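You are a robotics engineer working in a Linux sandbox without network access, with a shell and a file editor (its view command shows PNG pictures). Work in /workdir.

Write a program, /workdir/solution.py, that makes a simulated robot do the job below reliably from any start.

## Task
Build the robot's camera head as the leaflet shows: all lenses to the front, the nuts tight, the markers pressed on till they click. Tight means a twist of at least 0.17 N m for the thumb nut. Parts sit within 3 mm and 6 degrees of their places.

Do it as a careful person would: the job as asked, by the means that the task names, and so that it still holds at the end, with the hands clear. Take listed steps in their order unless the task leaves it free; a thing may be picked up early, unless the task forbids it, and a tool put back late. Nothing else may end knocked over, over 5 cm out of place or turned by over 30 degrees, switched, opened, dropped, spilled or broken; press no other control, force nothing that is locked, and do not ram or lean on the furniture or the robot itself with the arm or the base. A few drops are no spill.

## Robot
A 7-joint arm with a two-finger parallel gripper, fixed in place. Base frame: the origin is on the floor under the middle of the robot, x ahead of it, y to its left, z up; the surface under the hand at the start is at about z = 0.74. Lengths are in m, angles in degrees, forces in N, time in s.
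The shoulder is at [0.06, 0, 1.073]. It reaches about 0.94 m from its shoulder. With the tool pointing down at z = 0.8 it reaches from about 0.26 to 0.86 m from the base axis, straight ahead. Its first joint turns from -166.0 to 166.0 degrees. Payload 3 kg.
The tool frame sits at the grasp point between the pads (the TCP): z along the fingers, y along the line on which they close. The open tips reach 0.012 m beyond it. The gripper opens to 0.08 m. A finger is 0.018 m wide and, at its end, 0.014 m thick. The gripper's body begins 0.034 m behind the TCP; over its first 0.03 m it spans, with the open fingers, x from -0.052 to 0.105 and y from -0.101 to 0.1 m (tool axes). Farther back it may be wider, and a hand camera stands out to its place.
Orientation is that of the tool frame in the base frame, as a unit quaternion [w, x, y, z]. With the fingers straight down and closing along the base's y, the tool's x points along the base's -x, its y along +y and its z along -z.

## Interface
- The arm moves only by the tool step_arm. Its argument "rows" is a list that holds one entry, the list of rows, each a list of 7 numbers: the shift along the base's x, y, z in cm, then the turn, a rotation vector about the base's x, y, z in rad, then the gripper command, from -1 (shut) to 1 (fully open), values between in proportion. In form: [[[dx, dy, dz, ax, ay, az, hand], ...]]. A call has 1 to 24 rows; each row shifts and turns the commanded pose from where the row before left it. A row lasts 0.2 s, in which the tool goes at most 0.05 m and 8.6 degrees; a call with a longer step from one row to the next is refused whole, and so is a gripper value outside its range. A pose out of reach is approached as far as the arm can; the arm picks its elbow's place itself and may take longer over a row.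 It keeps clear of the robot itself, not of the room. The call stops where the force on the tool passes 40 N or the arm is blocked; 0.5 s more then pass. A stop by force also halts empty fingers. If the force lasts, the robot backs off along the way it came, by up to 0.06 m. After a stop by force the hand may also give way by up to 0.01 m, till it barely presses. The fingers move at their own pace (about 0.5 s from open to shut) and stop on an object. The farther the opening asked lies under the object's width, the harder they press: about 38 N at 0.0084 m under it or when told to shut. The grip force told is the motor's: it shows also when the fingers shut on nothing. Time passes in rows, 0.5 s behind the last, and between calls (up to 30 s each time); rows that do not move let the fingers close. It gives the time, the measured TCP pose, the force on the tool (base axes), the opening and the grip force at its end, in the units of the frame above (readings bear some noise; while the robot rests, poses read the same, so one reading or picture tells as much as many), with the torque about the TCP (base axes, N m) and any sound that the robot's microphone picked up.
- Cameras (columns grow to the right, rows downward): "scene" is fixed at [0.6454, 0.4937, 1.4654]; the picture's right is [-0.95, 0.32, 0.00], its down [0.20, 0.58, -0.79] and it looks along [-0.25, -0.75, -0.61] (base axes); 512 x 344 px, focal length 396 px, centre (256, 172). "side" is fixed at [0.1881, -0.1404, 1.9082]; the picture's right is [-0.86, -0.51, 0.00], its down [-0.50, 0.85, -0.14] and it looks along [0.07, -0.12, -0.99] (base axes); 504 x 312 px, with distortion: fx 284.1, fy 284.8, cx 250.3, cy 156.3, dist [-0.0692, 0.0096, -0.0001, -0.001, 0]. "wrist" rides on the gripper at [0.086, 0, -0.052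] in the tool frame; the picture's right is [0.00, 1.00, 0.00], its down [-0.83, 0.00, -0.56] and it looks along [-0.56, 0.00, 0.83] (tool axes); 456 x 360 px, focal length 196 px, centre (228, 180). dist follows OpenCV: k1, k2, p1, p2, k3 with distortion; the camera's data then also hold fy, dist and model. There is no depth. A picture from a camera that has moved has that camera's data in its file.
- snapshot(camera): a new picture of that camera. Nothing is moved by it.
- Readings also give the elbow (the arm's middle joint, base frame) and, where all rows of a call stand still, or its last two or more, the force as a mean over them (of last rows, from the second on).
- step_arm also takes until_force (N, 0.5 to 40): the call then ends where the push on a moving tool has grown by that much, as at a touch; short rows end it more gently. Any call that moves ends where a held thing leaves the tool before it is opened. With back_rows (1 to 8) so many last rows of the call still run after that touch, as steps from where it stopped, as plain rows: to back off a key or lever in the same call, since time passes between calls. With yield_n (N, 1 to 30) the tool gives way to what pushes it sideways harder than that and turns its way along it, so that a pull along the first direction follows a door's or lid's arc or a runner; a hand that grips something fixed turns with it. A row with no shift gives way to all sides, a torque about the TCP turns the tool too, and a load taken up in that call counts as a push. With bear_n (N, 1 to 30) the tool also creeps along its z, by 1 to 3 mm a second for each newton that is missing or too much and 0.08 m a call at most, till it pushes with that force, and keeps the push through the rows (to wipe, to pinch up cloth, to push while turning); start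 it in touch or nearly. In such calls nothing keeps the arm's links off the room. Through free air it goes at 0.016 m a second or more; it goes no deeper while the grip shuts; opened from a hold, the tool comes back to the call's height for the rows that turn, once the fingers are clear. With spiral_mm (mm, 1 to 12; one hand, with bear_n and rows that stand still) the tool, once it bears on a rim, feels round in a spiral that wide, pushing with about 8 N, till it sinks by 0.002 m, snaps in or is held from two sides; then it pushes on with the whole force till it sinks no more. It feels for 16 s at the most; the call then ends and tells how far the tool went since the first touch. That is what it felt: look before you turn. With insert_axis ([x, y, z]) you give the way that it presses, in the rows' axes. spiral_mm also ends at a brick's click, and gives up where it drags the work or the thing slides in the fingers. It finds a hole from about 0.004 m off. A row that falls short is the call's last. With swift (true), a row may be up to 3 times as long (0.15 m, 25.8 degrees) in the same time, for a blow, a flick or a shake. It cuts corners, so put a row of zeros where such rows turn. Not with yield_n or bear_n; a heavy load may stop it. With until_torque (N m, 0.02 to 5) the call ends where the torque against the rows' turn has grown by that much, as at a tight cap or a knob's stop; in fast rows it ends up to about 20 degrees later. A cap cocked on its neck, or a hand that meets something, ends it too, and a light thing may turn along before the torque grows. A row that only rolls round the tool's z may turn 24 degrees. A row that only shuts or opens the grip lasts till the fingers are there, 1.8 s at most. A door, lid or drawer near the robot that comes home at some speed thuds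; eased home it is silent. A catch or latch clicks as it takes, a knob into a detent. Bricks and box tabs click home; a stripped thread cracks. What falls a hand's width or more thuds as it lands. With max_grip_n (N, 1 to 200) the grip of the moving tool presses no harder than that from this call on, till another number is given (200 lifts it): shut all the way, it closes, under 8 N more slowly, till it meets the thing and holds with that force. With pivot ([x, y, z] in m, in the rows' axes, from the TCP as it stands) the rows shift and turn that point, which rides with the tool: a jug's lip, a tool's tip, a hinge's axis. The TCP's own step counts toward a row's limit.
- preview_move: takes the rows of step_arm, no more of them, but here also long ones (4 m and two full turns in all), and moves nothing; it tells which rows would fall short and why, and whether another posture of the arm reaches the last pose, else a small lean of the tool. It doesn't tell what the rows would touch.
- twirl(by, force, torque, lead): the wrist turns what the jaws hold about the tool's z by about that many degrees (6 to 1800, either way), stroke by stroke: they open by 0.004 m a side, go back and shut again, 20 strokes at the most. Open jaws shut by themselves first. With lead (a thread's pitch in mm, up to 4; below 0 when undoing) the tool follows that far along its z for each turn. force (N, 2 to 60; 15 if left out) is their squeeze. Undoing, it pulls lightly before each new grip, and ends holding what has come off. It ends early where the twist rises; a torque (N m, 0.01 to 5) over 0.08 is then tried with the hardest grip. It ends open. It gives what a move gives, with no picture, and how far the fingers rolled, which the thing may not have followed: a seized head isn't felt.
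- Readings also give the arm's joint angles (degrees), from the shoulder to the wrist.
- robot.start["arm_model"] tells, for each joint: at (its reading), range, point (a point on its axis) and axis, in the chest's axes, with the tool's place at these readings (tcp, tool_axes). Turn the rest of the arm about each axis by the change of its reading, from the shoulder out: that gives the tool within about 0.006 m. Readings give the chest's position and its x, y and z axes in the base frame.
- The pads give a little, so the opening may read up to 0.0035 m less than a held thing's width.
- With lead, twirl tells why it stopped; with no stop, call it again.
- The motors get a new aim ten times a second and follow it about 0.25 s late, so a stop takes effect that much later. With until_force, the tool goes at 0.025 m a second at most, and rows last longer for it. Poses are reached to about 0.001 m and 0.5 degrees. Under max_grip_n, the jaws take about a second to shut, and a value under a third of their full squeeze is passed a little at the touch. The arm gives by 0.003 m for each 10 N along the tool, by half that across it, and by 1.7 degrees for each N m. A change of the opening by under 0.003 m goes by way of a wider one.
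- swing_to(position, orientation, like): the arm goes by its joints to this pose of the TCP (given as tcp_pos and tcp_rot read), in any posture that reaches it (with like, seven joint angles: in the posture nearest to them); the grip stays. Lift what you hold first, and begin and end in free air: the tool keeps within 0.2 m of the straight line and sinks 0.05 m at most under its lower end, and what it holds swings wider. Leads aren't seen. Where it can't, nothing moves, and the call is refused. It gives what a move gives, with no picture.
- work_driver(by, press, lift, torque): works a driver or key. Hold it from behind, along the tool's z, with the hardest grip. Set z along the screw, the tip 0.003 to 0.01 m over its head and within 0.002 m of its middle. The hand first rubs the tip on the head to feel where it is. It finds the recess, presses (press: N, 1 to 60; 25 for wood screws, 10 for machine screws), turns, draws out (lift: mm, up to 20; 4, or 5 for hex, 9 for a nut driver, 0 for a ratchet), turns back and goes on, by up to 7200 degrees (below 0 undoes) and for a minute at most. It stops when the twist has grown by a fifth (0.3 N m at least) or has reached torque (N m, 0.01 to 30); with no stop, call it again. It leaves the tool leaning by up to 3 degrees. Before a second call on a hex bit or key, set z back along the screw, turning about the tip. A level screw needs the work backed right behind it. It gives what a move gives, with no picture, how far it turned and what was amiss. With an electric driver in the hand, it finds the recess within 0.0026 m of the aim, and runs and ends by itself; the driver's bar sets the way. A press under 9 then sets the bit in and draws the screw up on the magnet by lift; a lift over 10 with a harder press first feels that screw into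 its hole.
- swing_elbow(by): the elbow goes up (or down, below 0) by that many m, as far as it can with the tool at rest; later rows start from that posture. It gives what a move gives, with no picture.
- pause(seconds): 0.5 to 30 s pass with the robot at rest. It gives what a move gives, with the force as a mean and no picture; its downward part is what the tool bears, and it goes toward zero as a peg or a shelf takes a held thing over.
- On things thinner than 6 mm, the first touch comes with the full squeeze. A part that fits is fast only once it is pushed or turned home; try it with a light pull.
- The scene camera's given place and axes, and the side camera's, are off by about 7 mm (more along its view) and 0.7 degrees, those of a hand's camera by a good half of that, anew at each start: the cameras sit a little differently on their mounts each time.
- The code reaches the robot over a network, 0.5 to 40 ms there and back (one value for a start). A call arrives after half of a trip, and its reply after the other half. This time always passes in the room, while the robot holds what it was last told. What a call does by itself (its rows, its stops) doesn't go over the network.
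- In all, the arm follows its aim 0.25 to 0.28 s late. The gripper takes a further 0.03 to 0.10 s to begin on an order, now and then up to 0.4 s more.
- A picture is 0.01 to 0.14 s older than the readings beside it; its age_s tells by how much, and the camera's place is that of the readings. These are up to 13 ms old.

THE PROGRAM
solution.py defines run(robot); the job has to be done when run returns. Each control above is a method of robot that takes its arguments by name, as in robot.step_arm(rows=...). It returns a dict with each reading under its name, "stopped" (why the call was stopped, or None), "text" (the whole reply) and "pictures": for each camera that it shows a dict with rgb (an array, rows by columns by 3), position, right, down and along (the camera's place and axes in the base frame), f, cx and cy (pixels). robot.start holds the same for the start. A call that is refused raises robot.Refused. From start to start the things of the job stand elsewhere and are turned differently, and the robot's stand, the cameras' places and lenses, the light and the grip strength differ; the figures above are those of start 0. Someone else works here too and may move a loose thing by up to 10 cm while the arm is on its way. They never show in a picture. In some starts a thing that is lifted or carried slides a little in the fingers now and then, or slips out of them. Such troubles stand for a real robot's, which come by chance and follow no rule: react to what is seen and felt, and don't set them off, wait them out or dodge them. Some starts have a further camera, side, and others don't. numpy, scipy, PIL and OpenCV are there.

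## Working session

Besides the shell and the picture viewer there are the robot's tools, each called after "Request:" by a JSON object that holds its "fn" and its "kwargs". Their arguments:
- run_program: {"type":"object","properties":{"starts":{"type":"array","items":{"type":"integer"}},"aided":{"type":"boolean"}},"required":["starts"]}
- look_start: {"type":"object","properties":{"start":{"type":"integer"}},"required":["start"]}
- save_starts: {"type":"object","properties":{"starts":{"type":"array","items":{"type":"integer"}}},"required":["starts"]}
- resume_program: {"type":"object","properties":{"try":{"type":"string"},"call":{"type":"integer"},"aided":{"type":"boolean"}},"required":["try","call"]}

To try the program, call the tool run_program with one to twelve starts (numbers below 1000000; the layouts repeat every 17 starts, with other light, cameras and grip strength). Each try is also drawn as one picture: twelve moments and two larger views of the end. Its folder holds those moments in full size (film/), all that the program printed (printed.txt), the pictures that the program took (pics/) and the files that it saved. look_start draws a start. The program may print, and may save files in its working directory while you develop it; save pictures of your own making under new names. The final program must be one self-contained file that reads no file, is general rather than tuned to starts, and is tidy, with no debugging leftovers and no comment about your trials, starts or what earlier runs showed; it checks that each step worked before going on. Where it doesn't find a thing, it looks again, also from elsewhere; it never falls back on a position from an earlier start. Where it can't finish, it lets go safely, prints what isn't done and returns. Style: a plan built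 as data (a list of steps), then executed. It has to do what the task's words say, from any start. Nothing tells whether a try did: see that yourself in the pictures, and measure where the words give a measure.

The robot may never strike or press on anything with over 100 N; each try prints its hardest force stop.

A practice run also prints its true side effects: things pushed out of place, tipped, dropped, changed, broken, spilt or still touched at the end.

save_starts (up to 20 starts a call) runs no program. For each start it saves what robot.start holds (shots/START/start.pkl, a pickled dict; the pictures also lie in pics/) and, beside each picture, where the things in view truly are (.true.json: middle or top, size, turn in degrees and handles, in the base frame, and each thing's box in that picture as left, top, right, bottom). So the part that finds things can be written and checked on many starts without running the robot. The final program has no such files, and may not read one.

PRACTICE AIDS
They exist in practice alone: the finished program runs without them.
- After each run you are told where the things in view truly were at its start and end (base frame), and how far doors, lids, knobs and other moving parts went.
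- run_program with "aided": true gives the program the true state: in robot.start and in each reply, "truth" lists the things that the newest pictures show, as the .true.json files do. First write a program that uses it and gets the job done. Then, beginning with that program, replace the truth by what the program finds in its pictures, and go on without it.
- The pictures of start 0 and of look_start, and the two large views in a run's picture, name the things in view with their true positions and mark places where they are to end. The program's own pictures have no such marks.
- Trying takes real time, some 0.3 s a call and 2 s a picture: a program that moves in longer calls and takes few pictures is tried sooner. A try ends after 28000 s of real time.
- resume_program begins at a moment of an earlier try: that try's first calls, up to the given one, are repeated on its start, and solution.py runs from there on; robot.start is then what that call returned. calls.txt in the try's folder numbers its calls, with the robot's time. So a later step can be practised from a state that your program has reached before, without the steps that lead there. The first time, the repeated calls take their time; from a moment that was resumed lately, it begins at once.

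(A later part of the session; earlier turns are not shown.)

```bash
cd /workdir && wc -l src/*.py dev/*.py && cat src/a_geometry.py src/b_parts.py
```

```text
   183 src/a_geometry.py
   162 src/b_parts.py
   224 src/c_vision.py
   125 src/d_search.py
   159 src/e_arm.py
   184 src/f_bench.py
   138 src/g_eyes.py
   316 src/h_job.py
    37 dev/build.py
    15 dev/cal1.py
    16 dev/cal2.py
     5 dev/dbg.py
     9 dev/ds.py
    16 dev/e1.py
    30 dev/e2.py
    37 dev/e3.py
    25 dev/e4.py
    39 dev/e5.py
   175 dev/e_arm_old.py
     8 dev/kin.py
     8 dev/leaf.py
    61 dev/lib.py
    16 dev/m1.py
    34 dev/m2.py
    12 dev/m3.py
    26 dev/rl.py
     9 dev/show.py
    15 dev/t1.py
    23 dev/t10.py
    14 dev/t11.py
    25 dev/t12.py
    12 dev/t13.py
    10 dev/t14.py
    23 dev/t15.py
    10 dev/t2.py
    11 dev/t3.py
    28 dev/t4.py
    13 dev/t5.py
    25 dev/t6.py
     9 dev/t7.py
    19 dev/t8.py
    14 dev/t9.py
    16 dev/tools.py
    65 dev/trace.py
     8 dev/u1.py
    13 dev/x1.py
    50 dev/xlib.py
  2472 total
import functools
import itertools
from collections import namedtuple

import cv2
import numpy as np
from scipy.spatial import ConvexHull, cKDTree
from scipy.spatial.transform import Rotation

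MM = 0.001
UP = np.array([0.0, 0.0, 1.0])


# ---------------------------------------------------------------- frames

def frame(position=(0, 0, 0), rotation=np.eye(3)):
    pose = np.eye(4)
    pose[:3, :3], pose[:3, 3] = rotation, position
    return pose


def turn(axis, degrees):
    """The frame that is turned about its x, y or z axis."""
    c, s = np.cos(np.radians(degrees)), np.sin(np.radians(degrees))
    i, j = {"x": (1, 2), "y": (2, 0), "z": (0, 1)}[axis]
    pose = np.eye(4)
    pose[i, i], pose[i, j], pose[j, i], pose[j, j] = c, -s, s, c
    return pose


def at(x=0.0, y=0.0, z=0.0):
    """The frame that is shifted by so many mm."""
    return frame(np.array([x, y, z]) * MM)


def twist(six):
    """The frame that is shifted by the first three numbers and turned by the last three."""
    return frame(six[:3], cv2.Rodrigues(np.array(six[3:], float))[0])


def inverse(pose):
    return frame(-pose[:3, :3].T @ pose[:3, 3], pose[:3, :3].T)


def apply(pose, points):
    return points @ pose[:3, :3].T + pose[:3, 3]


def shifted(pose, by):
    return frame(pose[:3, 3] + by, pose[:3, :3])


def rotation_between(a, b):
    """The rotation vector, in base axes, that turns frame a into frame b."""
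    return Rotation.from_matrix(b[:3, :3] @ a[:3, :3].T).as_rotvec()


def unit(v):
    return v / np.maximum(np.linalg.norm(v, axis=-1, keepdims=True), 1e-12)


def angle_between(a, b):
    return np.degrees(np.arccos(np.clip(unit(a) @ unit(b), -1, 1)))


def heading(pose):
    return np.degrees(np.arctan2(pose[1, 0], pose[0, 0]))


def wrap(degrees):
    return (degrees + 180) % 360 - 180


# ---------------------------------------------------------------- shapes

Solid = namedtuple("Solid", "points paint traced")


def box(x, y, z, paint, bevel=0.0, traced=True):
    """A box over the given ranges in mm, its edges rounded by the bevel."""
    low, high = np.array([x, y, z], float).T
    signs = np.array(list(itertools.product((-1, 1), repeat=3)))
    core = (low + high) / 2 + signs * ((high - low) / 2 - bevel)
    outward = unit(np.array(list(itertools.product((0, 1), repeat=3))[1:], float))
    points = core[:, None] + bevel * signs[:, None] * outward
    return Solid(np.unique(points.reshape(-1, 3), axis=0) * MM, paint, traced)


def lathe(profile, paint, where=np.eye(4), sides=20, traced=True):
    """A solid of revolution from (radius, height) pairs in mm."""
    a = np.arange(sides) * 2 * np.pi / sides
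    mean = 2 / (1 + np.cos(np.pi / sides))
    points = [(mean * r * np.cos(t), mean * r * np.sin(t), z) for r, z in profile for t in a]
    return Solid(apply(where, np.array(points) * MM), paint, traced)


def rod(radius, z, paint, where=np.eye(4), sides=20, traced=True):
    return lathe([(radius, z[0]), (radius, z[1])], paint, where, sides, traced)


def ball(radius, z, paint, where=np.eye(4)):
    a = np.radians(np.arange(-81, 82, 18))
    return lathe(list(zip(1.006 * radius * np.cos(a), z + 1.006 * radius * np.sin(a))), paint, where)


def prism(outline, z, paint, traced=True):
    return Solid(np.array([(x, y, h) for x, y in outline for h in z]) * MM, paint, traced)


def moved(solids, pose):
    return [solid._replace(points=apply(pose, solid.points)) for solid in solids]


def skin(solids, pitch):
    """Points all over the solids, about a pitch apart."""
    patches = []
    for solid in solids:
        for a, b, c in solid.points[ConvexHull(solid.points).simplices]:
            n = int(np.ceil(np.linalg.norm([a - b, b - c, c - a], axis=1).max() / pitch))
            i, j = np.triu_indices(n + 1)
            patches.append(a + np.outer(j, b - a) / n + np.outer(i, c - b) / n)
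    points = np.vstack([solid.points for solid in solids] + patches)
    return points[np.unique((points / pitch).round(), axis=0, return_index=True)[1]]


class Model:
    """A thing made of painted convex solids."""

    def __init__(self, solids, spacing=1.5 * MM):
        self.solids = solids
        planes, self.first, edges = [], [], []
        for index, solid in enumerate(solids):
            hull = ConvexHull(solid.points)
            self.first.append(sum(map(len, planes)))
            planes.append(np.unique(hull.equations.round(7) + 0.0, axis=0))
            if solid.traced:
                edges += self._edges(hull, index, spacing)
        self.planes = np.vstack(planes)
        self.paints = np.array([PAINT[s.paint] for s in solids])
        self.corners = np.vstack([s.points for s in solids])
        self.middle = (self.corners.min(0) + self.corners.max(0)) / 2
        self.radius = np.linalg.norm(self.corners - self.middle, axis=1).max()
        self.edges = np.array(edges).reshape(-1, 14)

    @staticmethod
    def _edges(hull, index, spacing):
        """Rows of point, direction, the normals of both faces, length and solid."""
        rows = []
        for face, (corners, neighbours) in enumerate(zip(hull.simplices, hull.neighbors)):
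            for k, other in enumerate(neighbours):
                n, m = hull.equations[face, :3], hull.equations[other, :3]
                if other > face and n @ m < 0.99999:
                    a, b = hull.points[np.delete(corners, k)]
                    length = np.linalg.norm(b - a)
                    count = max(1, round(length / spacing))
                    rows += [(*(a + (b - a) * (i + 0.5) / count), *((b - a) / length), *n, *m,
                              length / count, index) for i in range(count)]
        return rows

    def cast(self, origin, rays):
        """How far each ray runs till it meets the model, and the solid that it meets."""
        reach, which = np.full(len(rays), np.inf), np.zeros(len(rays), int)
        offset = self.middle - origin
        near = np.flatnonzero(offset @ offset - (rays @ offset) ** 2 < self.radius ** 2)
        if len(near):
            slope = (self.planes[:, :3] @ rays[near].T).astype(np.float32)
            slope[slope == 0] = 1e-12
            run = (-(self.planes[:, :3] @ origin + self.planes[:, 3])).astype(np.float32)[:, None] / slope
            enter = np.maximum.reduceat(np.where(slope < 0, run, -np.inf), self.first)
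            leave = np.minimum.reduceat(np.where(slope > 0, run, np.inf), self.first)
            enter[(enter > leave) | (enter < 0)] = np.inf
            reach[near], which[near] = enter.min(0), enter.argmin(0)
        return reach, which

    def outline(self, eye):
        """The edge samples that bound a solid as seen from the eye, with the way out of it."""
        sight = eye - self.edges[:, :3]
        a, b = (sight * self.edges[:, 6:9]).sum(1), (sight * self.edges[:, 9:12]).sum(1)
        rows = self.edges[a * b < 0]
        outward = unit(np.cross(rows[:, 3:6], eye - rows[:, :3]))
        outward *= np.sign((outward * (rows[:, 6:9] + rows[:, 9:12])).sum(1))[:, None]
        return rows[:, :3], rows[:, 3:6], outward, rows[:, 12], rows[:, 13].astype(int)



# ---------------------------------------------------------------- the parts
# Sizes in mm. Each part's origin lies under the middle of its body, and its front faces -y.

COLOURS = {
    "table": (108, 128, 111), "metal": (175, 175, 172), "white": (220, 220, 212), "ball": (165, 165, 165),
    "dark": (42, 42, 42), "foot": (64, 64, 65), "steel": (92, 93, 90), "teal": (42, 84, 90),
    "blue": (56, 85, 150), "orange": (205, 110, 56), "red": (115, 42, 30), "yellow": (165, 136, 44),
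    "brass": (148, 112, 38), "bore": (48, 20, 12), "green": (58, 102, 70), "hand": (140, 142, 142),
}
PAINT = {name: index for index, name in enumerate(COLOURS)}
FORWARD = turn("x", 90)
STUDS = [(-108, -32), (-108, 32), (108, -32), (108, 32)]
TRAY_PINS = [(x, y) for x in (-69, -23, 23, 69) for y in (-24, 24)]
DECK, STUD_TOP, SPACER_HEIGHT, PLATE, RAILS, TRAY_TOP = 46.0, 105.0, 42.0, 6.0, 20.0, 8.0


def pocket(x, y, width, depth, floor, paint):
    """Four low walls round a place of the given inner size."""
    a, b, wall, z = width / 2, depth / 2, 2.7, (floor, floor + 4.7)
    return [box((x - a - wall, x + a + wall), (y + s * b, y + s * (b + wall))[::s], z, paint) for s in (-1, 1)] + \
           [box((x + s * a, x + s * (a + wall))[::s], (y - b - wall, y + b + wall), z, paint) for s in (-1, 1)]


def sheet(outline, z, paint):
    """A flat piece whose top catches the light while its sides stay dim."""
    return [prism(outline, (z[1] - 0.3, z[1]), paint), prism(outline, (z[0], z[1] - 0.3), "steel", traced=False)]


def rectangle(a, b):
    return [(-a, -b), (a, -b), (a, b), (-a, b)]


def hole(radius, x, y, z, paint):
    return rod(radius, (z - 0.1, z + 0.02), paint, at(x, y), 16)


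def base_solids():
    solids = sheet(rectangle(120, 44), (DECK - 6, DECK), "metal")
    solids += [rod(74, (0, 14), "foot", sides=40), rod(25, (14, DECK - 6), "foot", traced=False),
               box((-95, 95), (-48, -44), (DECK - 20, DECK - 0.1), "teal")]
    for x, width in ((-62, 31.8), (0, 37.8), (62, 31.8)):
        solids += pocket(x, -16, width, 35.8, DECK, "dark")
    solids += [rod(3, (DECK, STUD_TOP - 2), "steel", at(x, y), 12, traced=False) for x, y in STUDS]
    return solids + [rod(2.5, (DECK, DECK + 10), "steel", at(x, 28), 12, traced=False) for x in (-47, 47)]


def top_plate_solids():
    solids = sheet(rectangle(90, 27), (0, PLATE), "metal")
    for s in (-1, 1):
        end = [(s * x, k * y) for x, y in ((78, 27), (94, 44), (120, 44)) for k in (-1, 1)]
        solids += sheet(end, (0, PLATE), "metal") + pocket(s * 84, 0, 23.7, 23.7, PLATE, "dark")
    solids += pocket(0, -11, 111.7, 25.7, PLATE, "teal")
    return solids + [rod(3, (PLATE, PLATE + 10), "steel", at(x, 18), 12, traced=False) for x in (-54, -18, 18, 54)]


def stand_solids():
    rails = [box((x - 5, x + 5), (-41, 41), (4, RAILS), "metal", traced=False) for x in (-60, 60)]
    return rails + [box((-72, 72), (-45, 45), (0, 4), "metal", traced=False)]


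def tray_solids():
    pins = [rod(3, (TRAY_TOP, TRAY_TOP + 10), "steel", at(x, y), 12, traced=False) for x, y in TRAY_PINS]
    return sheet(rectangle(91.5, 44.3), (0, TRAY_TOP), "white") + pins


def leaflet_solids():
    prop = [(x, y, z) for x in (-210, 210) for y, z in ((10, 0), (170, 0), (140, 235))]
    face = moved([box((-210, 210), (0, 297), (-2, 0), "white")], turn("x", 60))
    return face + [Solid(np.array(prop) * MM, "steel", False)]


def board_solids():
    chips = [box((x - 7, x + 7), (-7, 7), (3, 6), "dark") for x in (-29, 29)]
    holes = [hole(3, x, 0, 3, "table") for x in (-47, 47)]
    heat_sink = sheet(rectangle(16, 11), (3, 22), "metal")
    return [box((-55, 55), (-13, 13), (0, 3), "green")] + heat_sink + chips + holes


def blue_camera_solids():
    axis = at(z=18) @ FORWARD
    return [box((-15, 15), (-17, 17), (0, 32), "blue", 1.5), rod(9, (17, 22), "dark", axis), rod(11, (22, 39), "dark", axis)]


def orange_camera_solids():
    return [box((-18, 18), (-17, 17), (0, 34), "orange", 1.5), rod(11, (17, 25), "dark", at(z=19.3) @ FORWARD)]


def lamp_solids():
    return [box((-11, 11), (-11, 11), (0, 30), "yellow", 1), rod(9, (11, 14), "metal", at(z=18.8) @ FORWARD)]


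def spacer_solids():
    return [rod(7.5, (0, SPACER_HEIGHT), "red"), hole(3.6, 0, 0, SPACER_HEIGHT, "bore")]


def nut_solids():
    return [rod(12.2, (5.5, 15), "brass"), rod(7, (0, 5.5), "brass"), hole(3, 0, 0, 15, "bore")]


def sensor_solids():
    lenses = [rod(r, (12.1, 12.2), "dark", at(x, 0, 15.3) @ FORWARD) for x, r in ((-36.5, 5.1), (8.2, 3.4), (36.5, 5.1))]
    return [box((-55, 55), (-12, 12), (0, 27), "dark", 3), box((-51, 51), (-12.1, -12), (8, 23), "steel", traced=False)] + lenses


def marker_solids(height):
    return [rod(7.4, (0, 17.2), "dark"), rod(2.9, (17.2, height - 8), "dark", sides=12), ball(9.5, height, "ball")]


@functools.cache
def hand_in_view(opening):
    """The fingers and the palm's edge as the hand's camera sees them, in tool axes."""
    half = opening / 2
    sections = [(9, 0, 14, 12), (9, 0, 17, -6), (10.5, 4, 26, -28), (10.5, 4, 26, -36)]
    fingers = [Solid(np.array([(k * x, s * (half + y), z) for x, *ys, z in sections for k in (-1, 1) for y in ys]) * MM,
                     "hand", False) for s in (-1, 1)]
    return Model(fingers + [box((-21, 21), (-100, 100), (-50, -35), "hand", traced=False)])


# A grip closes along an axis through a middle; the grasp point stays one of the depths short of that middle.
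Grip = namedtuple("Grip", "middle axis width depths cost")


class Kind:
    """A sort of thing: its shape and how it may be gripped.

    After a turn by the period it is the same; after a turn by alike only a close look tells the difference."""

    def __init__(self, name, solids, grips=(), period=360, alike=360, pitch=3.0):
        self.name, self.grips, self.period = name, grips, period
        self.model = Model(solids, pitch / 2 * MM)
        self.skin = skin(solids, pitch * MM)
        self.round = period < 90
        self.turns = [turn("z", angle) for angle in range(0, 360, period)]
        self.lookalikes = [turn("z", angle) for angle in range(0, 360, alike)]


ROUND = 15
BASE = Kind("base", base_solids(), alike=180)
STAND = Kind("stand", stand_solids(), period=180)
PLATE_ON_STAND = Kind("top plate", moved(top_plate_solids(), at(z=RAILS)) + stand_solids(), alike=180)
TRAY = Kind("tray", tray_solids(), period=180)
LEAFLET = Kind("leaflet", leaflet_solids(), pitch=10.0)
BLUE_CAMERA = Kind("blue camera", blue_camera_solids(), [
    Grip((0, -3, 23), "x", 30, (5, 2), 0), Grip((0, -11, 18), "y", 56, (7, 3), 4), Grip((0, -3, 16), "z", 32, (12, 8), 0)])
ORANGE_CAMERA = Kind("orange camera", orange_camera_solids(), [
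    Grip((0, 0, 25), "x", 36, (4, 1), 0), Grip((0, -4, 19), "y", 42, (7, 3), 4), Grip((0, 0, 17), "z", 34, (12, 8), 0)], alike=90)
LAMP = Kind("lamp", lamp_solids(), [
    Grip((0, 0, 22), "x", 22, (5, 2, 8), 0), Grip((0, -1.5, 21), "y", 25, (5, 2, 8), 1), Grip((0, 0, 15), "z", 30, (8, 5), 0)], alike=90)
BOARD = Kind("circuit board", board_solids(), [
    Grip((0, 0, 16), "x", 32, (8, 6), 0), Grip((0, 0, 16), "y", 22, (6, 8), 1)], period=180)
SPACER = Kind("spacer", spacer_solids(), [
    Grip((0, 0, 33), "x", 15, (3,), 0), Grip((0, 0, 21), "x", 15, (6, 9), 2)], period=ROUND)
TOP_PLATE = Kind("top plate", top_plate_solids(), [
    Grip((x, 0, 3), "y", 54, (5, 10.5), abs(x) / 6) for x in (0, -20, 20, -40, 40)], alike=180)
NUT = Kind("thumb nut", nut_solids(), [
    Grip((0, 0, 10), "x", 24, (8.5,), 0), Grip((0, 0, 7.5), "z", 15, (6,), 2)], period=ROUND)
SHORT_MARKER, LONG_MARKER = (Kind(name, marker_solids(height), [Grip((0, 0, height), "x", 19, (3, 6), 0)], period=ROUND)
                             for name, height in (("short marker", 36.3), ("long marker", 62.4)))
SENSOR = Kind("depth sensor", sensor_solids(), [
    Grip((x, 0, 24), "y", 24, (6,), abs(x) / 10) for x in (2, 6, 30, 34, -38, -42)], alike=180)
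```

```bash
cd /workdir && cat src/c_vision.py src/d_search.py
```

```text
# ---------------------------------------------------------------- pictures

LIGHT_WEIGHT = 0.5


def tones(rgb):
    """Colours as log lightness and two log ratios, in which a colour cast is a mere shift."""
    log = np.log(np.asarray(rgb, np.float32) + np.float32(12))
    r, g, b = log[..., 0], log[..., 1], log[..., 2]
    return np.stack([LIGHT_WEIGHT * (r + g + b) / 3, r - g, b - g], axis=-1)


TONES = tones(list(COLOURS.values()))


# Paints that are told apart only by their shading form one family: (paints, dimmest, brightest, glare).
FAMILIES = {
    "table": (["table"], 0.55, 1.35, 35), "light": (["metal", "white", "ball"], 0.53, 1.2, 40),
    "dark": (["dark", "foot"], 0.2, 1.2, 0), "teal": (["teal"], 0.4, 1.2, 45), "blue": (["blue"], 0.3, 1.2, 60),
    "orange": (["orange"], 0.55, 1.2, 50), "red": (["red", "bore"], 0.45, 1.8, 25),
    "gold": (["yellow", "brass"], 0.35, 1.8, 50), "green": (["green"], 0.5, 1.2, 12),
}
FAMILY = np.array([max((k for k, family in enumerate(FAMILIES.values()) if name in family[0]), default=-1)
                   for name in COLOURS])
GRADES = 48


def family_chart():
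    """For each colour of a coarse cube, how likely it is to belong to each family."""
    values = 255 * ((np.arange(GRADES) + 0.5) / GRADES) ** 2
    cube = tones(np.stack(np.meshgrid(values, values, values, indexing="ij"), -1).reshape(-1, 3))
    distances = []
    for paints, dimmest, brightest, glare in FAMILIES.values():
        samples = [np.minimum(shade * np.array(COLOURS[paint]) + shine, 255) for paint in paints
                   for shade in np.geomspace(dimmest, brightest, 16) for shine in np.linspace(0, glare, 4)]
        distances.append(cKDTree(tones(samples)).query(cube)[0])
    likelihood = (1 + (np.array(distances).T / 0.09) ** 2) ** -3.0
    return (255 * likelihood / likelihood.sum(1, keepdims=True)).astype(np.uint8).reshape(GRADES, GRADES, GRADES, -1)


FAMILY_CHART = family_chart()


class View:
    """One picture and the camera that took it."""

    def __init__(self, picture, blockers=()):
        self.raw = np.asarray(picture["rgb"], np.float32)
        axes = np.array([picture["right"], picture["down"], picture["along"]]).T
        self.told = frame(picture["position"], Rotation.from_matrix(axes).as_matrix())
        self.focal = np.array([picture["f"], picture.get("fy", picture["f"])], float)
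        self.centre = np.array([picture["cx"], picture["cy"]]) - 0.5
        self.size = np.array(self.raw.shape[1::-1])
        if picture.get("dist") is not None:
            matrix = np.array([[self.focal[0], 0, self.centre[0]], [0, self.focal[1], self.centre[1]], [0, 0, 1]])
            self.raw = cv2.undistort(self.raw, matrix, np.array(picture["dist"], float))
        self.pose, self.rgb, self.blockers = self.told, self.raw, list(blockers)

    def balanced(self, gain, correction):
        """Takes out the camera's colour cast and the error of its mount."""
        self.pose = self.told @ correction
        self.rgb = np.minimum(self.raw * gain.astype(np.float32), np.float32(255 * gain.min()))
        return self

    def families(self):
        grade = (GRADES * np.sqrt(np.minimum(cv2.GaussianBlur(self.rgb, (3, 3), 0.5), 254) / 255)).astype(int)
        return FAMILY_CHART[grade[..., 0], grade[..., 1], grade[..., 2]]

    def unblocked(self):
        """The pixels that the hand, or what it holds, does not cover."""
        mask = np.ones(self.raw.shape[:2], np.uint8)
        for model, pose in self.blockers:
            for solid in model.solids:
                cv2.fillConvexPoly(mask, cv2.convexHull(self.project(apply(pose, solid.points)).astype(np.int32)), 0)
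        return cv2.erode(mask, np.ones((9, 9), np.uint8))

    @property
    def eye(self):
        return self.pose[:3, 3]

    def project(self, points):
        local = (points - self.eye) @ self.pose[:3, :3]
        return local[..., :2] / np.maximum(local[..., 2:], 1e-3) * self.focal + self.centre

    def rays(self, pixels):
        flat = (np.asarray(pixels, float) - self.centre) / self.focal
        return unit(np.concatenate([flat, np.ones_like(flat[..., :1])], -1) @ self.pose[:3, :3].T)

    def on_level(self, pixels, z):
        rays = self.rays(pixels)
        return self.eye + rays * ((z - self.eye[2]) / np.minimum(rays[..., 2:], -1e-3))

    def shows(self, pixels, margin=2):
        return ((pixels >= margin) & (pixels <= self.size - 1 - margin)).all(-1)

    def sample(self, image, pixels):
        grid = np.ascontiguousarray(pixels, np.float32)
        return cv2.remap(image, grid, None, cv2.INTER_LINEAR, borderMode=cv2.BORDER_REPLICATE)

    def cast(self, things, pixels):
        """For each pixel the distance to the nearest of the (model, pose) things, its paint and index."""
        rays = self.rays(pixels)
        reach, paint = np.full(len(rays), np.inf), np.full(len(rays), PAINT["table"])
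        owner = np.full(len(rays), -1)
        for index, (model, pose) in enumerate(things):
            run, solid = model.cast((self.eye - pose[:3, 3]) @ pose[:3, :3], rays @ pose[:3, :3])
            nearer = run < reach
            reach[nearer], paint[nearer], owner[nearer] = run[nearer], model.paints[solid[nearer]], index
        return reach, paint, owner


# ---------------------------------------------------------------- fitting models to edges

Outline = namedtuple("Outline", "points normals weights inside outside")


def visible_outline(view, model, pose, others=(), most=400):
    """The model's edge points at which the picture should change from one paint to another."""
    points, along, outward, lengths, solids = model.outline((view.eye - pose[:3, 3]) @ pose[:3, :3])
    world = apply(pose, points)
    pixels = view.project(world)
    tangent = view.project(apply(pose, points + 1e-4 * along)) - pixels
    normals = unit(tangent[:, ::-1] * [1, -1])
    normals *= np.sign((normals * (view.project(apply(pose, points + 1e-4 * outward)) - pixels)).sum(1))[:, None]
    weights = np.linalg.norm(tangent, axis=1) * lengths / 1e-4
    keep = np.flatnonzero(view.shows(pixels, 3))
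    keep = keep[::max(1, len(keep) // most)]
    things = [(model, pose), *others, *view.blockers]
    sides = pixels[keep] + np.array([-0.25, 0.35, 1.6])[:, None, None] * normals[keep]
    reach, paint, owner = (a.reshape(3, -1) for a in view.cast(things, sides.reshape(-1, 2)))
    distance = np.linalg.norm(world[keep] - view.eye, axis=1)
    inside = model.paints[solids[keep]]
    good = (owner[0] == 0) & (paint[0] == inside) & (paint[1] != inside) & (paint[2] != inside)
    good &= (reach[1] > distance - 1.0 * MM) & ((owner[2] <= 0) | (reach[2] > distance - 3 * MM))
    keep = keep[good]
    return Outline(points[keep], normals[keep], weights[keep], inside[good], paint[1][good])


def find_edges(view, outline, pose, span):
    """Searches across the outline for the expected change of colour: its pixels and its clearness."""
    pixels = view.project(apply(pose, outline.points))
    steps = np.arange(-round(2 * span) - 5, round(2 * span) + 6) / 2
    line = pixels[:, None] + steps[:, None] * outline.normals[:, None]
    beside = outline.normals[:, None, ::-1] * [0.7, -0.7]
    rgb = sum(view.sample(view.rgb, line + k * beside) for k in (-1, 0, 1)) / 3
    tone = tones(rgb)
    expected = TONES[outline.outside] - TONES[outline.inside]
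    size = np.maximum(np.linalg.norm(expected, axis=1), 0.2)[:, None]
    change = tone[:, 8:-2] - tone[:, 2:-8]
    match = (change * unit(expected)[:, None]).sum(2)
    match = np.maximum(match, 0) ** 2 / (np.linalg.norm(change, axis=2) + 1e-6) / size
    best = (np.minimum(match, 1 + 0.2 * match) * np.exp(-0.5 * (steps[5:-5] / (span + 0.5)) ** 2)).argmax(1)
    rows = np.arange(len(best))[:, None]
    window = rgb[rows, best[:, None] + np.arange(11)]
    direction = unit(window[:, 8] - window[:, 2])
    slope = np.maximum(((window[:, 2:] - window[:, :-2]) * direction[:, None]).sum(2), 0) ** 2 + 1e-6
    slope *= np.array([0.1, 0.5, 0.9, 1, 1, 1, 0.9, 0.5, 0.1])
    offset = steps[5 + best] + (slope * (np.arange(9) - 4) / 2).sum(1) / slope.sum(1)
    return pixels + offset[:, None] * outline.normals, np.clip(match[rows[:, 0], best] / 0.4, 0, 1)


def slack(x=0.0, y=0.0, z=0.0, roll=0.0, pitch=0.0, yaw=0.0):
    """How far a pose may be off: mm along and degrees about three axes. Zero holds it."""
    return np.r_[np.array([x, y, z]) * MM, np.radians([roll, pitch, yaw])]


FLAT = slack(x=20, y=20, yaw=20)
Fit = namedtuple("Fit", "pose support length by_paint correction spread")


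def fit(model, pose, views, free=FLAT, spans=(6, 3, 1.5, 1), others=(), axes=np.eye(3), mount=None, most=400):
    """Moves the model till its outline lies on the edges in the views.

    With mount (a slack) the camera's place on the hand is found along with it."""
    pivot = frame(apply(pose, model.middle), axes)
    in_pivot = inverse(pivot) @ pose
    scale = np.r_[free, np.zeros(6) if mount is None else mount]
    loose = np.flatnonzero(scale)
    cameras = [view.pose for view in views]

    def place(values):
        full = np.zeros(12)
        full[loose] = values * scale[loose]
        if mount is not None:
            for view, camera in zip(views, cameras):
                view.pose = camera @ twist(full[6:])
        return pivot @ twist(full[:6]) @ in_pivot

    def misses(values):
        now = place(values)
        return np.concatenate([((view.project(apply(now, outline.points)) - found) * outline.normals).sum(1)
                               for view, outline, (found, _) in zip(views, outlines, edges)])

    values, normal = np.zeros(len(loose)), np.eye(len(loose))
    for span in spans:
        pose = place(values)
        outlines = [visible_outline(view, model, pose, others, most) for view in views]
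        seen = [i for i, outline in enumerate(outlines) if len(outline.points)]
        if sum(len(outline.points) for outline in outlines) < 8:
            return Fit(pose, 0.0, 0.0, {}, None, np.full(6, np.inf))
        edges = [find_edges(views[i], outline, pose, span) if i in seen else (np.zeros((0, 2)), np.zeros(0))
                 for i, outline in enumerate(outlines)]
        lengths = np.concatenate([outline.weights for outline in outlines])
        clear = np.concatenate([clearness for _, clearness in edges])
        miss = misses(values)
        if len(loose):
            slope = np.array([(misses(values + 1e-3 * e) - miss) / 1e-3 for e in np.eye(len(loose))]).T
            change = np.zeros(len(loose))
            for width in (1.0, 0.6, 0.4, 0.3):
                weight = lengths * clear / (1 + ((miss + slope @ change) / (width * max(span, 1.3))) ** 2) ** 2
                normal = slope.T @ (weight[:, None] * slope) + np.eye(len(loose))
                change = -np.linalg.solve(normal, slope.T @ (weight * miss) + values)
            values = values + change
    agree = lengths * clear * np.exp(-0.5 * (misses(values) / 0.9) ** 2)
    paints = np.concatenate([outline.inside for outline in outlines])
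    by_paint = {name: (agree[paints == k].sum(), lengths[paints == k].sum()) for name, k in PAINT.items()}
    spread = np.zeros(12)
    spread[loose] = np.sqrt(np.diag(np.linalg.inv(normal))) * scale[loose]
    pose = place(values)
    return Fit(pose, agree.sum() / lengths.sum(), lengths.sum(), by_paint, inverse(views[0].told) @ views[0].pose, spread)



# ---------------------------------------------------------------- searching the table

LEVELS = tuple((8 * np.arange(7) - 1) * MM)


class Evidence:
    """The colour families that the views agree on, in a grid of cells at some heights over a floor."""

    def __init__(self, views, middle, half, floor, cell, heights):
        self.floor, self.cell, self.heights = floor, cell, tuple(heights)
        steps = np.arange(-half, half, cell)
        grid = np.stack(np.meshgrid(middle[0] + steps, middle[1] + steps), -1)
        self.width, self.places = len(steps), grid.reshape(-1, 2)
        self.shares = np.zeros((len(heights), len(FAMILIES), len(self.places)), np.float32)
        for level, height in enumerate(heights):
            points = np.dstack([grid, np.full(grid.shape[:2], floor + height)])
            total, weights = 0, 1e-3
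            for view in views:
                pixels, sight = view.project(points), view.eye - points
                steepness = sight[..., 2] ** 2 / (sight ** 2).sum(-1)
                weight = (view.shows(pixels) * view.sample(view.unblocked, pixels) * steepness ** 2).astype(np.float32)
                total, weights = total + weight[..., None] * view.sample(view.families, pixels), weights + weight
            self.shares[level] = (total / weights[..., None] / 255).reshape(-1, len(FAMILIES)).T


@functools.cache
def template(model, cell, heights):
    """Points in and round a model that look the same from all sides: (family, weight, levels, places) groups."""
    random = np.random.default_rng(0)
    low, high = model.corners.min(0), model.corners.max(0)
    levels = random.choice([k for k, z in enumerate(heights) if z <= high[2] + cell / 2], 2500)
    points = np.c_[random.uniform(low[:2] - 2.5 * cell, high[:2] + 2.5 * cell, (len(levels), 2)), np.array(heights)[levels]]
    votes = np.zeros((len(points), len(FAMILIES) + 1))
    for lean, yaw in [(0, 0)] * 2 + [(25, yaw) for yaw in range(0, 360, 45)]:
        eye = model.middle + 0.6 * (turn("z", yaw) @ turn("y", lean))[:3, 2]
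        reach, solid = model.cast(eye, unit(points + random.normal(0, cell / 4, points.shape) - eye))
        votes[np.arange(len(points)), np.where(np.isfinite(reach), FAMILY[model.paints[solid]], 0)] += 0.1
    groups = []
    for family in range(len(FAMILIES)):
        chosen = np.flatnonzero(votes[:, family] > 0.75)
        if len(chosen) >= 5:
            groups.append((family, np.sqrt(len(chosen)), levels[chosen[:60]], points[chosen[:60], :2]))
    return groups


def leaflet_template():
    """The leaflet is told by its lower edge: table before and beside it, paper behind it."""
    def group(family, xs, ys):
        places = np.array(list(itertools.product(xs, ys))) * MM
        return list(FAMILIES).index(family), np.sqrt(len(places)), np.zeros(len(places), int), places

    along = range(-200, 201, 20)
    return [group("table", along, (-10,)), group("light", along, (10, 22)),
            group("table", (-226,), range(-12, 13, 3)), group("table", (226,), range(-12, 13, 3))]


def search(model, evidence, turns, count, allowed=True):
    """The upright poses at which the model best matches the evidence, as (score, pose), the best first."""
    ring, *body = leaflet_template() if model is LEAFLET.model else template(model, evidence.cell, evidence.heights)
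    family, _, levels, places = max(body, key=lambda group: group[1])
    anchor = np.linalg.norm(places - places.mean(0), axis=1).argmin()
    cells = np.flatnonzero((evidence.shares[levels[anchor], family] > 0.2) & allowed)
    if model.radius > 20 * evidence.cell:
        cells = cells[(cells + cells // evidence.width) % 2 == 0]
    scores = np.zeros((len(turns), len(cells)))

    def agreement(group, yaw):
        shifts = np.round((group[3] - places[anchor]) @ turn("z", yaw)[:2, :2].T / evidence.cell).astype(int)
        offsets = (group[2] * len(FAMILIES) + group[0]) * len(evidence.places) + shifts @ [1, evidence.width]
        return evidence.shares.take(offsets[:, None] + cells, mode="clip").mean(0)

    for row, yaw in enumerate(turns):
        inside = sum(group[1] * np.log(0.1 + 0.9 * agreement(group, yaw)) for group in body) / sum(g[1] for g in body)
        around = agreement(ring, yaw)
        scores[row] = np.exp(inside) * (around if model.radius > 0.09 else around + 0.7 * agreement((1, *ring[1:]), yaw))
    found = []
    while len(found) < count and scores.size and scores.max() > 0.1:
        row, column = np.unravel_index(scores.argmax(), scores.shape)
        spot = evidence.places[cells[column]]
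        pose = frame([*spot, evidence.floor]) @ turn("z", turns[row]) @ frame([*-places[anchor], 0])
        found.append((scores[row, column], pose))
        scores[:, np.linalg.norm(evidence.places[cells] - spot, axis=1) < min(model.radius, 40 * MM)] = 0
    return found


def nearest_views(views, model, pose, count):
    """The views that show most of the model."""
    points = apply(pose, model.edges[::max(1, len(model.edges) // 40), :3])

    def worth(view):
        pixels = view.project(points)
        seen = view.shows(pixels) * view.sample(view.unblocked, pixels[None])[0]
        return seen.mean() ** 2 / np.linalg.norm(view.eye - points.mean(0)) ** 2

    ranked = sorted(((worth(view), k) for k, view in enumerate(views)), reverse=True)
    return [views[k] for value, k in ranked[:count] if value > 0.15 * ranked[0][0]]


# Shade and glare make one family pass for another.
MISTAKEN = np.eye(len(FAMILIES))
for seen, meant, share in (("dark", "light", 0.4), ("light", "dark", 0.4), ("table", "green", 0.6), ("dark", "red", 0.5)):
    MISTAKEN[list(FAMILIES).index(seen), list(FAMILIES).index(meant)] = share


def likeness(model, pose, views, others=()):
    """How well the pixels that the model would cover show its colours."""
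    agree, count = 0.0, 1e-9
    for view in views:
        corners = view.project(apply(pose, model.corners))
        low, high = np.maximum(corners.min(0), 0).astype(int), np.minimum(corners.max(0) + 1, view.size).astype(int)
        if (high <= low).any():
            continue
        stride = max(1, int(np.sqrt(np.prod(high - low) / 2500)))
        pixels = np.stack(np.meshgrid(*(np.arange(a, b, stride) for a, b in zip(low, high))), -1).reshape(-1, 2)
        pixels = pixels[view.unblocked[pixels[:, 1], pixels[:, 0]] > 0]
        _, paint, owner = view.cast([(model, pose), *others], pixels)
        own = (owner == 0) & (FAMILY[paint] >= 0)
        pixels, paint = pixels[own], paint[own]
        shares = view.families[pixels[:, 1], pixels[:, 0]] / 255
        shares = shares @ MISTAKEN
        own = shares[np.arange(len(paint)), FAMILY[paint]]
        agree, count = agree + stride ** 2 * own.sum(), count + stride ** 2 * len(own)
    return agree / count
```

```bash
cd /workdir && cat src/e_arm.py src/f_bench.py
```

```text
# ---------------------------------------------------------------- the arm

DOWN = np.diag([-1.0, 1.0, -1.0, 1.0])
SHOULDER = np.array([0.06, 0.0, 1.073])
MAST = np.array([-0.165, 0.175])
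UPPER_ARM, FOREARM, ELBOW_OFFSET, WRIST_OFFSET, HAND_LENGTH = 316.0, 384.0, 82.5, 88.0, 207.0
JOINTS = [("z", at()), ("y", at()), ("z", at(ELBOW_OFFSET, 0, UPPER_ARM)), ("y", at(-ELBOW_OFFSET, 0, FOREARM)),
          ("z", at()), ("y", at(-WRIST_OFFSET)), ("z", at(z=HAND_LENGTH))]
LOWEST, HIGHEST = np.array([[-155, -92, -155, 34, -60, -8, -198], [155, 92, 155, 171, 60, 165, 108]])
WRIST_SWINGS = np.array([0] + [s * a for a in (3, 6, 10, 15, 20, 26, 33, 41, 50, 60) for s in (-1, 1)])
FULL_OPENING = 80.0
EYE = np.array([86.0, 0.0, -52.0])


def azimuth(point):
    return np.degrees(np.arctan2(point[1] - SHOULDER[1], point[0] - SHOULDER[0]))


def radius(point):
    return np.hypot(*(point[:2] - SHOULDER[:2]))


def polar(r, degrees, z):
    return np.r_[SHOULDER[:2] + r * turn("z", degrees)[:2, 0], z]


def tool_pose(position, yaw, lean=0.0):
    """Fingers down; the camera looks along the yaw, and a lean tips the fingers that way."""
    return shifted(turn("z", yaw) @ DOWN @ turn("y", -lean), position)


def links(joints):
    """The frames before each joint and, last, that of the tool."""
    frames = [frame(SHOULDER)]
    for (axis, link), angle in zip(JOINTS, joints):
        frames.append(frames[-1] @ turn(axis, angle) @ link)
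    return frames


def postures(pose):
    """Joint angles that reach the pose, one row for each of several ways that the wrist may point, and their costs."""
    flange = pose[:3, 3] - HAND_LENGTH * MM * pose[:3, 2] - SHOULDER
    outward = np.cross(pose[:3, 2], np.cross(UP, flange)) @ pose[:3, :3]
    j7 = np.arctan2(outward[1], -outward[0]) + np.radians(WRIST_SWINGS)
    hand = Rotation.from_matrix(pose[:3, :3]) * Rotation.from_rotvec(np.outer(-j7, UP))
    wrist = flange + hand.apply([WRIST_OFFSET * MM, 0, 0])
    upper, fore = np.hypot(UPPER_ARM, ELBOW_OFFSET) * MM, np.hypot(FOREARM, ELBOW_OFFSET) * MM
    stretch = ((wrist ** 2).sum(1) - upper ** 2 - fore ** 2) / (2 * upper * fore)
    j4 = np.arccos(np.clip(stretch, -1, 1)) + np.arctan2(ELBOW_OFFSET, UPPER_ARM) + np.arctan2(ELBOW_OFFSET, FOREARM)
    under = MM * (ELBOW_OFFSET * (np.cos(j4) - 1) - UPPER_ARM * np.sin(j4))
    along = MM * (ELBOW_OFFSET * np.sin(j4) + UPPER_ARM * np.cos(j4) + FOREARM)
    x, y, z = hand.apply(wrist, inverse=True).T
    j5 = np.arcsin(np.clip(-y / under, -1, 1))
    j6 = np.arctan2(under * np.cos(j5), along) - np.arctan2(x, z)
    arm = (hand * Rotation.from_euler("YZY", -np.c_[j6, j5, j4])).as_matrix()
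    side = np.where(arm[:, 2, 0] < 0, 1, -1)
    j1 = np.arctan2(side * arm[:, 1, 2], side * arm[:, 0, 2])
    j2, j3 = side * np.arccos(np.clip(arm[:, 2, 2], -1, 1)), np.arctan2(side * arm[:, 2, 1], -side * arm[:, 2, 0])
    joints = wrap(np.degrees(np.c_[j1, j2, j3, j4, j5, j6, j7]) - (LOWEST + HIGHEST) / 2) + (LOWEST + HIGHEST) / 2

    elbow = arm @ (MM * np.array([ELBOW_OFFSET, 0, UPPER_ARM]))
    bulge = wrist + hand.apply([0, 75 * MM, 0])
    bones = [0 * elbow, elbow, bulge, flange + 0 * elbow, pose[:3, 3] - SHOULDER + 0 * elbow]
    spine = SHOULDER + np.vstack([np.linspace(a, b, 6) for a, b in itertools.pairwise(bones)])
    clear = np.linalg.norm(spine[..., :2] - MAST, axis=-1).min(0) > 0.11
    elbow_up = arm[:, :, 1] @ np.cross(UP, flange) > 0
    good = clear & elbow_up & (stretch < 1) & ((LOWEST < joints) & (joints < HIGHEST)).all(1)
    cost = (joints[:, 4] / 25) ** 2 + (arm[:, 2, 1] / 0.35) ** 2 + (joints[:, 2] / 45) ** 2
    return joints, np.where(good, cost, np.inf)


def posture(pose):
    """The easiest joint angles that reach the pose with room to spare, and how strained they are: or None and infinity."""
    joints, costs = postures(pose)
    best = costs.argmin()
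    return joints[best] if costs[best] < np.inf else None, costs[best]


def blend(a, b, share):
    """The pose on the straight way from a to b."""
    rotation = Rotation.from_rotvec(share * rotation_between(a, b)).as_matrix() @ a[:3, :3]
    return frame(a[:3, 3] + share * (b[:3, 3] - a[:3, 3]), rotation)


def straight(a, b, step=30 * MM):
    count = max(np.linalg.norm(b[:3, 3] - a[:3, 3]) / step, np.linalg.norm(rotation_between(a, b)) / 0.1, 1)
    count = int(np.ceil(count))
    return [blend(a, b, (k + 1) / count) for k in range(count)]


def apart(a, b):
    """The distance in mm and the angle in degrees between two poses."""
    return np.linalg.norm(a[:3, 3] - b[:3, 3]) / MM, np.degrees(np.linalg.norm(rotation_between(a, b)))


class Arm:
    """Moves the tool and keeps its latest readings."""

    def __init__(self, robot):
        self.robot, self.reply = robot, robot.start
        self.aim, self.opening = self.pose, FULL_OPENING

    @property
    def pose(self):
        return frame(self.reply["tcp_pos"], Rotation.from_quat(np.roll(self.reply["tcp_rot"], -1)).as_matrix())

    @property
    def joints(self):
        return np.array(self.reply["joint angles"], float)

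    @property
    def width(self):
        return self.reply["gripper_width"] / MM

    def call(self, control, **arguments):
        """Runs one of the robot's controls, after which the arm aims at where it stands."""
        self.reply = getattr(self.robot, control)(**arguments)
        self.aim = self.pose
        return self.reply

    def follow(self, poses, **options):
        """Goes through the poses, one a row. Tells whether it got through without a stop."""
        hand = float(np.clip(2 * self.opening / FULL_OPENING - 1, -1, 1))
        for first in range(0, len(poses), 24):
            part = poses[first:first + 24]
            rows = [[*(100 * (b[:3, 3] - a[:3, 3])).tolist(), *rotation_between(a, b).tolist(), hand]
                    for a, b in itertools.pairwise([self.aim, *part])]
            if self.call("step_arm", rows=[rows], **options)["stopped"]:
                return False
            if apart(self.pose, part[-1])[0] < 3:
                self.aim = part[-1]
        return True

    def move(self, pose, step=30 * MM, **options):
        return self.follow(straight(self.aim, pose, step), **options)

    def settle(self, pose, within=0.3):
        """Corrects the pose by its readings till it is off sideways by less than so many mm."""
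        for _ in range(5):
            distance, angle = apart(self.pose, pose)
            if np.linalg.norm((self.pose - pose)[:2, 3]) < within * MM and distance < 1.5 and angle < 1.5 * within:
                break
            self.aim = self.pose
            self.move(pose)

    def swing(self, pose, joints):
        """Goes to the pose by the joints. Tells whether it got there."""
        orientation = np.roll(Rotation.from_matrix(pose[:3, :3]).as_quat(), 1)
        try:
            self.call("swing_to", position=pose[:3, 3].tolist(), orientation=orientation.tolist(), like=joints.tolist())
        except self.robot.Refused:
            return False
        return apart(self.pose, pose)[0] < 10

    def grip(self, opening, **options):
        self.opening = opening
        self.follow([self.aim], **options)


# ---------------------------------------------------------------- room for the hand

class Thing:
    """One thing on the table. It rides with its host, be that another thing or the arm."""

    def __init__(self, kind, pose, host=None):
        self.kind, self.seated = kind, False
        self.put(pose, host)

    def put(self, pose, host=None):
        self.host, self.local = host, pose if host is None else inverse(host.pose) @ pose

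    @property
    def pose(self):
        return self.local if self.host is None else self.host.pose @ self.local

    @property
    def middle(self):
        return apply(self.pose, self.kind.model.middle)


def hand_boxes(opening):
    """The hand as boxes in tool axes: a range in mm along x, y and z for each."""
    half = opening / 2
    slices = [(9, 0, 15.5, (3, 12)), (9, 0, 17, (-6, 3)), (10, 0, 20, (-13, -6)), (10, 1, 23, (-20, -13)),
              (10.5, 2, 26, (-34, -20))]
    fingers = [((-x, x), (s * (half + inner), s * (half + outer))[::s], z)
               for x, inner, outer, z in slices for s in (-1, 1)]
    return np.array(fingers + [((-21, 21), (-102, 102), (-60, -34)), ((-32, 32), (-102, 102), (-110, -60)),
                               ((-52, -21), (-35, 35), (-85, -46)), ((21, 107), (-20, 20), (-85, -46)),
                               ((-95, 95), (-95, 95), (-270, -110))])


def hang(tool, boxes):
    """How far the boxes reach down below the grasp point."""
    return -MM * (boxes * tool[2, :3, None]).min(2).sum(1).min()


class Room:
    """The table and the things on it, as the hand has to keep clear of them."""

    def __init__(self, things, table):
        self.table = table
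        self.points = np.vstack([apply(thing.pose, thing.kind.skin) for thing in things]).astype(np.float32)

    def gap(self, tool, boxes, enough=12.0):
        """The least distance in mm, up to enough, between the boxes that ride with the tool and all else."""
        lowest = tool[2, 3] - hang(tool, boxes)
        local = apply(inverse(tool).astype(np.float32), self.points[self.points[:, 2] > lowest - enough * MM]) / MM
        gap = min(enough, (lowest - self.table) / MM)
        local = local[(np.abs(local[:, :2]) < np.abs(boxes[:, :2]).max() + enough).all(1)]
        for low, high in boxes.transpose(0, 2, 1):
            near = local[(local[:, 2] > low[2] - gap) & (local[:, 2] < high[2] + gap)]
            if len(near):
                gap = min(gap, np.sqrt((np.clip(near, low, high) - near) ** 2 @ np.ones(3)).min())
        return gap


# ---------------------------------------------------------------- planning grasps and ways

Grasp = namedtuple("Grasp", "tool width cost")
Route = namedtuple("Route", "cost grasp pick opening place")
HOVER, RELEASE = 35.0, 5.0
STEEPEST = 70.0


@functools.cache
def grasps(kind):
    """Every way to hold a part: the tool's pose in the part's own axes."""
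    found, part = [], Room([Thing(kind, np.eye(4))], -1.0)
    angles = [*range(-24, 25, 6), *range(30, 331, 15)]
    for grip in kind.grips:
        axis, first = {"x": (np.eye(3)[0], -UP), "y": (np.eye(3)[1], -UP), "z": (UP, np.eye(3)[0])}[grip.axis]
        sides = (1,) if grip.axis != "z" and len(kind.turns) > 1 else (1, -1)
        for (rank, depth), side, angle in itertools.product(enumerate(grip.depths), sides, angles):
            axes = frame(np.array(grip.middle) * MM, np.c_[np.cross(side * axis, first), side * axis, first])
            tool = axes @ turn("y", angle) @ at(z=-depth)
            if part.gap(tool, hand_boxes(grip.width + 6), 3.0) > 2:
                found.append(Grasp(tool, grip.width, grip.cost + 1.5 * rank))
    return found


def lean_of(tool):
    return np.degrees(np.arccos(np.clip(-tool[..., 2, 2], -1, 1)))


def roll_cost(tool):
    """Grows as the last joint nears the ends of its range."""
    return (wrap(azimuth(tool[:3, 3]) - heading(tool) - 135) / 120) ** 4


def way_out(pose):
    """The line along which the hand comes to and leaves a part that has this pose."""
    return pose[:3, 2] if pose[2, 2] > 0.9 else UP


def crowding(tool, line, opening, room):
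    """How tight it is for the hand along a line to this pose: infinite where there is no room."""
    boxes, gap = hand_boxes(opening), 12.0
    for back in (0, 10, 22, HOVER):
        gap = room.gap(shifted(tool, back * MM * line), boxes, gap)
        if gap < 1:
            return np.inf
    return 30 / gap - 2.5


def best_turn(kind, pose, grasp, room, margins, side_leans=(0,)):
    """The best of the like ways to have the part at this pose in that grasp: cost, tool pose and opening."""
    tools = [(pose @ symmetry @ grasp.tool @ turn("x", side), side) for side in side_leans for symmetry in kind.turns]
    options = [(lean_of(tool) / 4 + abs(side) + roll_cost(tool), tool) for tool, side in tools if lean_of(tool) < STEEPEST]
    best, line = (np.inf, None, None), way_out(pose)
    for least, tool in sorted(options, key=lambda option: option[0]):
        if least + 2.5 >= best[0]:
            break
        strain = posture(tool)[1]
        if strain < np.inf and posture(shifted(tool, (HOVER + 15) * MM * line))[1] < np.inf:
            for rank, margin in enumerate(margins):
                if least + strain + rank + 1 < best[0]:
                    cost = least + strain + rank + crowding(tool, line, grasp.width + margin, room)
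                    best = min(best, (cost, tool, grasp.width + margin), key=lambda option: option[0])
    return best


def plan_route(thing, goals, room):
    """The best grasp with which to take the thing to one of the (pose, cost) goals, or None."""
    kind, options = thing.kind, []
    for (goal, extra), grasp in itertools.product(goals, grasps(kind)):
        leans = [lean_of(pose @ np.array(kind.turns) @ grasp.tool).min() for pose in (thing.pose, goal)]
        if max(leans) < STEEPEST:
            options.append((extra + grasp.cost + sum(leans) / 4, extra, grasp, goal))
    best = Route(np.inf, None, None, None, None)
    side_leans = (0,) if kind.round else (0, 6, -6, 12, -12)
    for least, extra, grasp, goal in sorted(options, key=lambda option: option[0])[:200]:
        if least + 4 >= best.cost:
            break
        place_cost, place, _ = best_turn(kind, goal, grasp, room, (RELEASE,))
        if extra + grasp.cost + place_cost < best.cost:
            pick_cost, pick, opening = best_turn(kind, thing.pose, grasp, room, (14, 7), side_leans)
            cost = extra + grasp.cost + pick_cost + place_cost
            best = min(best, Route(cost, grasp, pick, opening, place), key=lambda route: route.cost)
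    return best if best.grasp else None


def raised(pose, z):
    """The pose lifted to a height, drawn towards the middle of the arm's reach if need be, with its joints."""
    for share in np.arange(0, 1.01, 0.1):
        place = pose[:3, 3]
        higher = frame(polar(radius(place) + share * (0.55 - radius(place)), azimuth(place), max(z, place[2])), pose[:3, :3])
        joints = posture(higher)[0]
        if joints is not None:
            return higher, joints
    return None, None


def plan_way(start, goal, boxes, room, lowest):
    """The lowest clear way between two poses: where to rise to, then the poses and joint angles to swing through."""
    ends = [min(room.gap(pose, boxes, 10.0) - 2, 8.0) for pose in (start, goal)]
    for z in lowest + np.array([0, 25, 50, 75, 100, 130, 160, 200, 250, 300]) * MM:
        (top, first), (over, last) = raised(start, z), raised(goal, z)
        if top is None or over is None:
            continue
        count = 2 + int(np.abs(last - first) @ [0.5, 0.5, 0.3, 0.3, 0.15, 0.15, 0.1])
        checks = [(links(joints)[-1], 14.0) for joints in np.linspace(first, last, count)]
        checks += [(pose, ends[0]) for pose in straight(start, top)] + [(pose, ends[1]) for pose in straight(goal, over)]
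        if all(room.gap(pose, boxes, need + 1) >= need for pose, need in checks):
            between = np.linspace(first, last, 2 + int(abs(last[0] - first[0]) / 60))[1:-1]
            return top, [(links(joints)[-1], joints) for joints in between] + [(over, last)]
    return None


def plan_vantage(point, bearing, tilt, distance, boxes, room):
    """A pose from which the hand's camera sees the point about along this bearing and tilt, or None."""
    options = []
    for aside, lean, off_axis, far in itertools.product(range(-180, 180, 20), range(-30, 31, 15), (8, 22, 36), (1, 1.4, 2, 3)):
        sight = turn("y", -off_axis)[:3, 2]
        tool = tool_pose(point, bearing + aside, lean) @ at(*-(EYE + far * distance * sight))
        cost = abs(aside) / 15 + abs(lean + off_axis - tilt) / 5 + abs(lean) / 15 + abs(off_axis - 22) / 14
        options.append((cost + 6 * (far - 1) + roll_cost(tool), tool))
    for _, tool in sorted(options, key=lambda option: option[0]):
        if posture(tool)[1] < 6 and room.gap(tool, boxes, 22.0) >= 22:
            return tool
    return None
```

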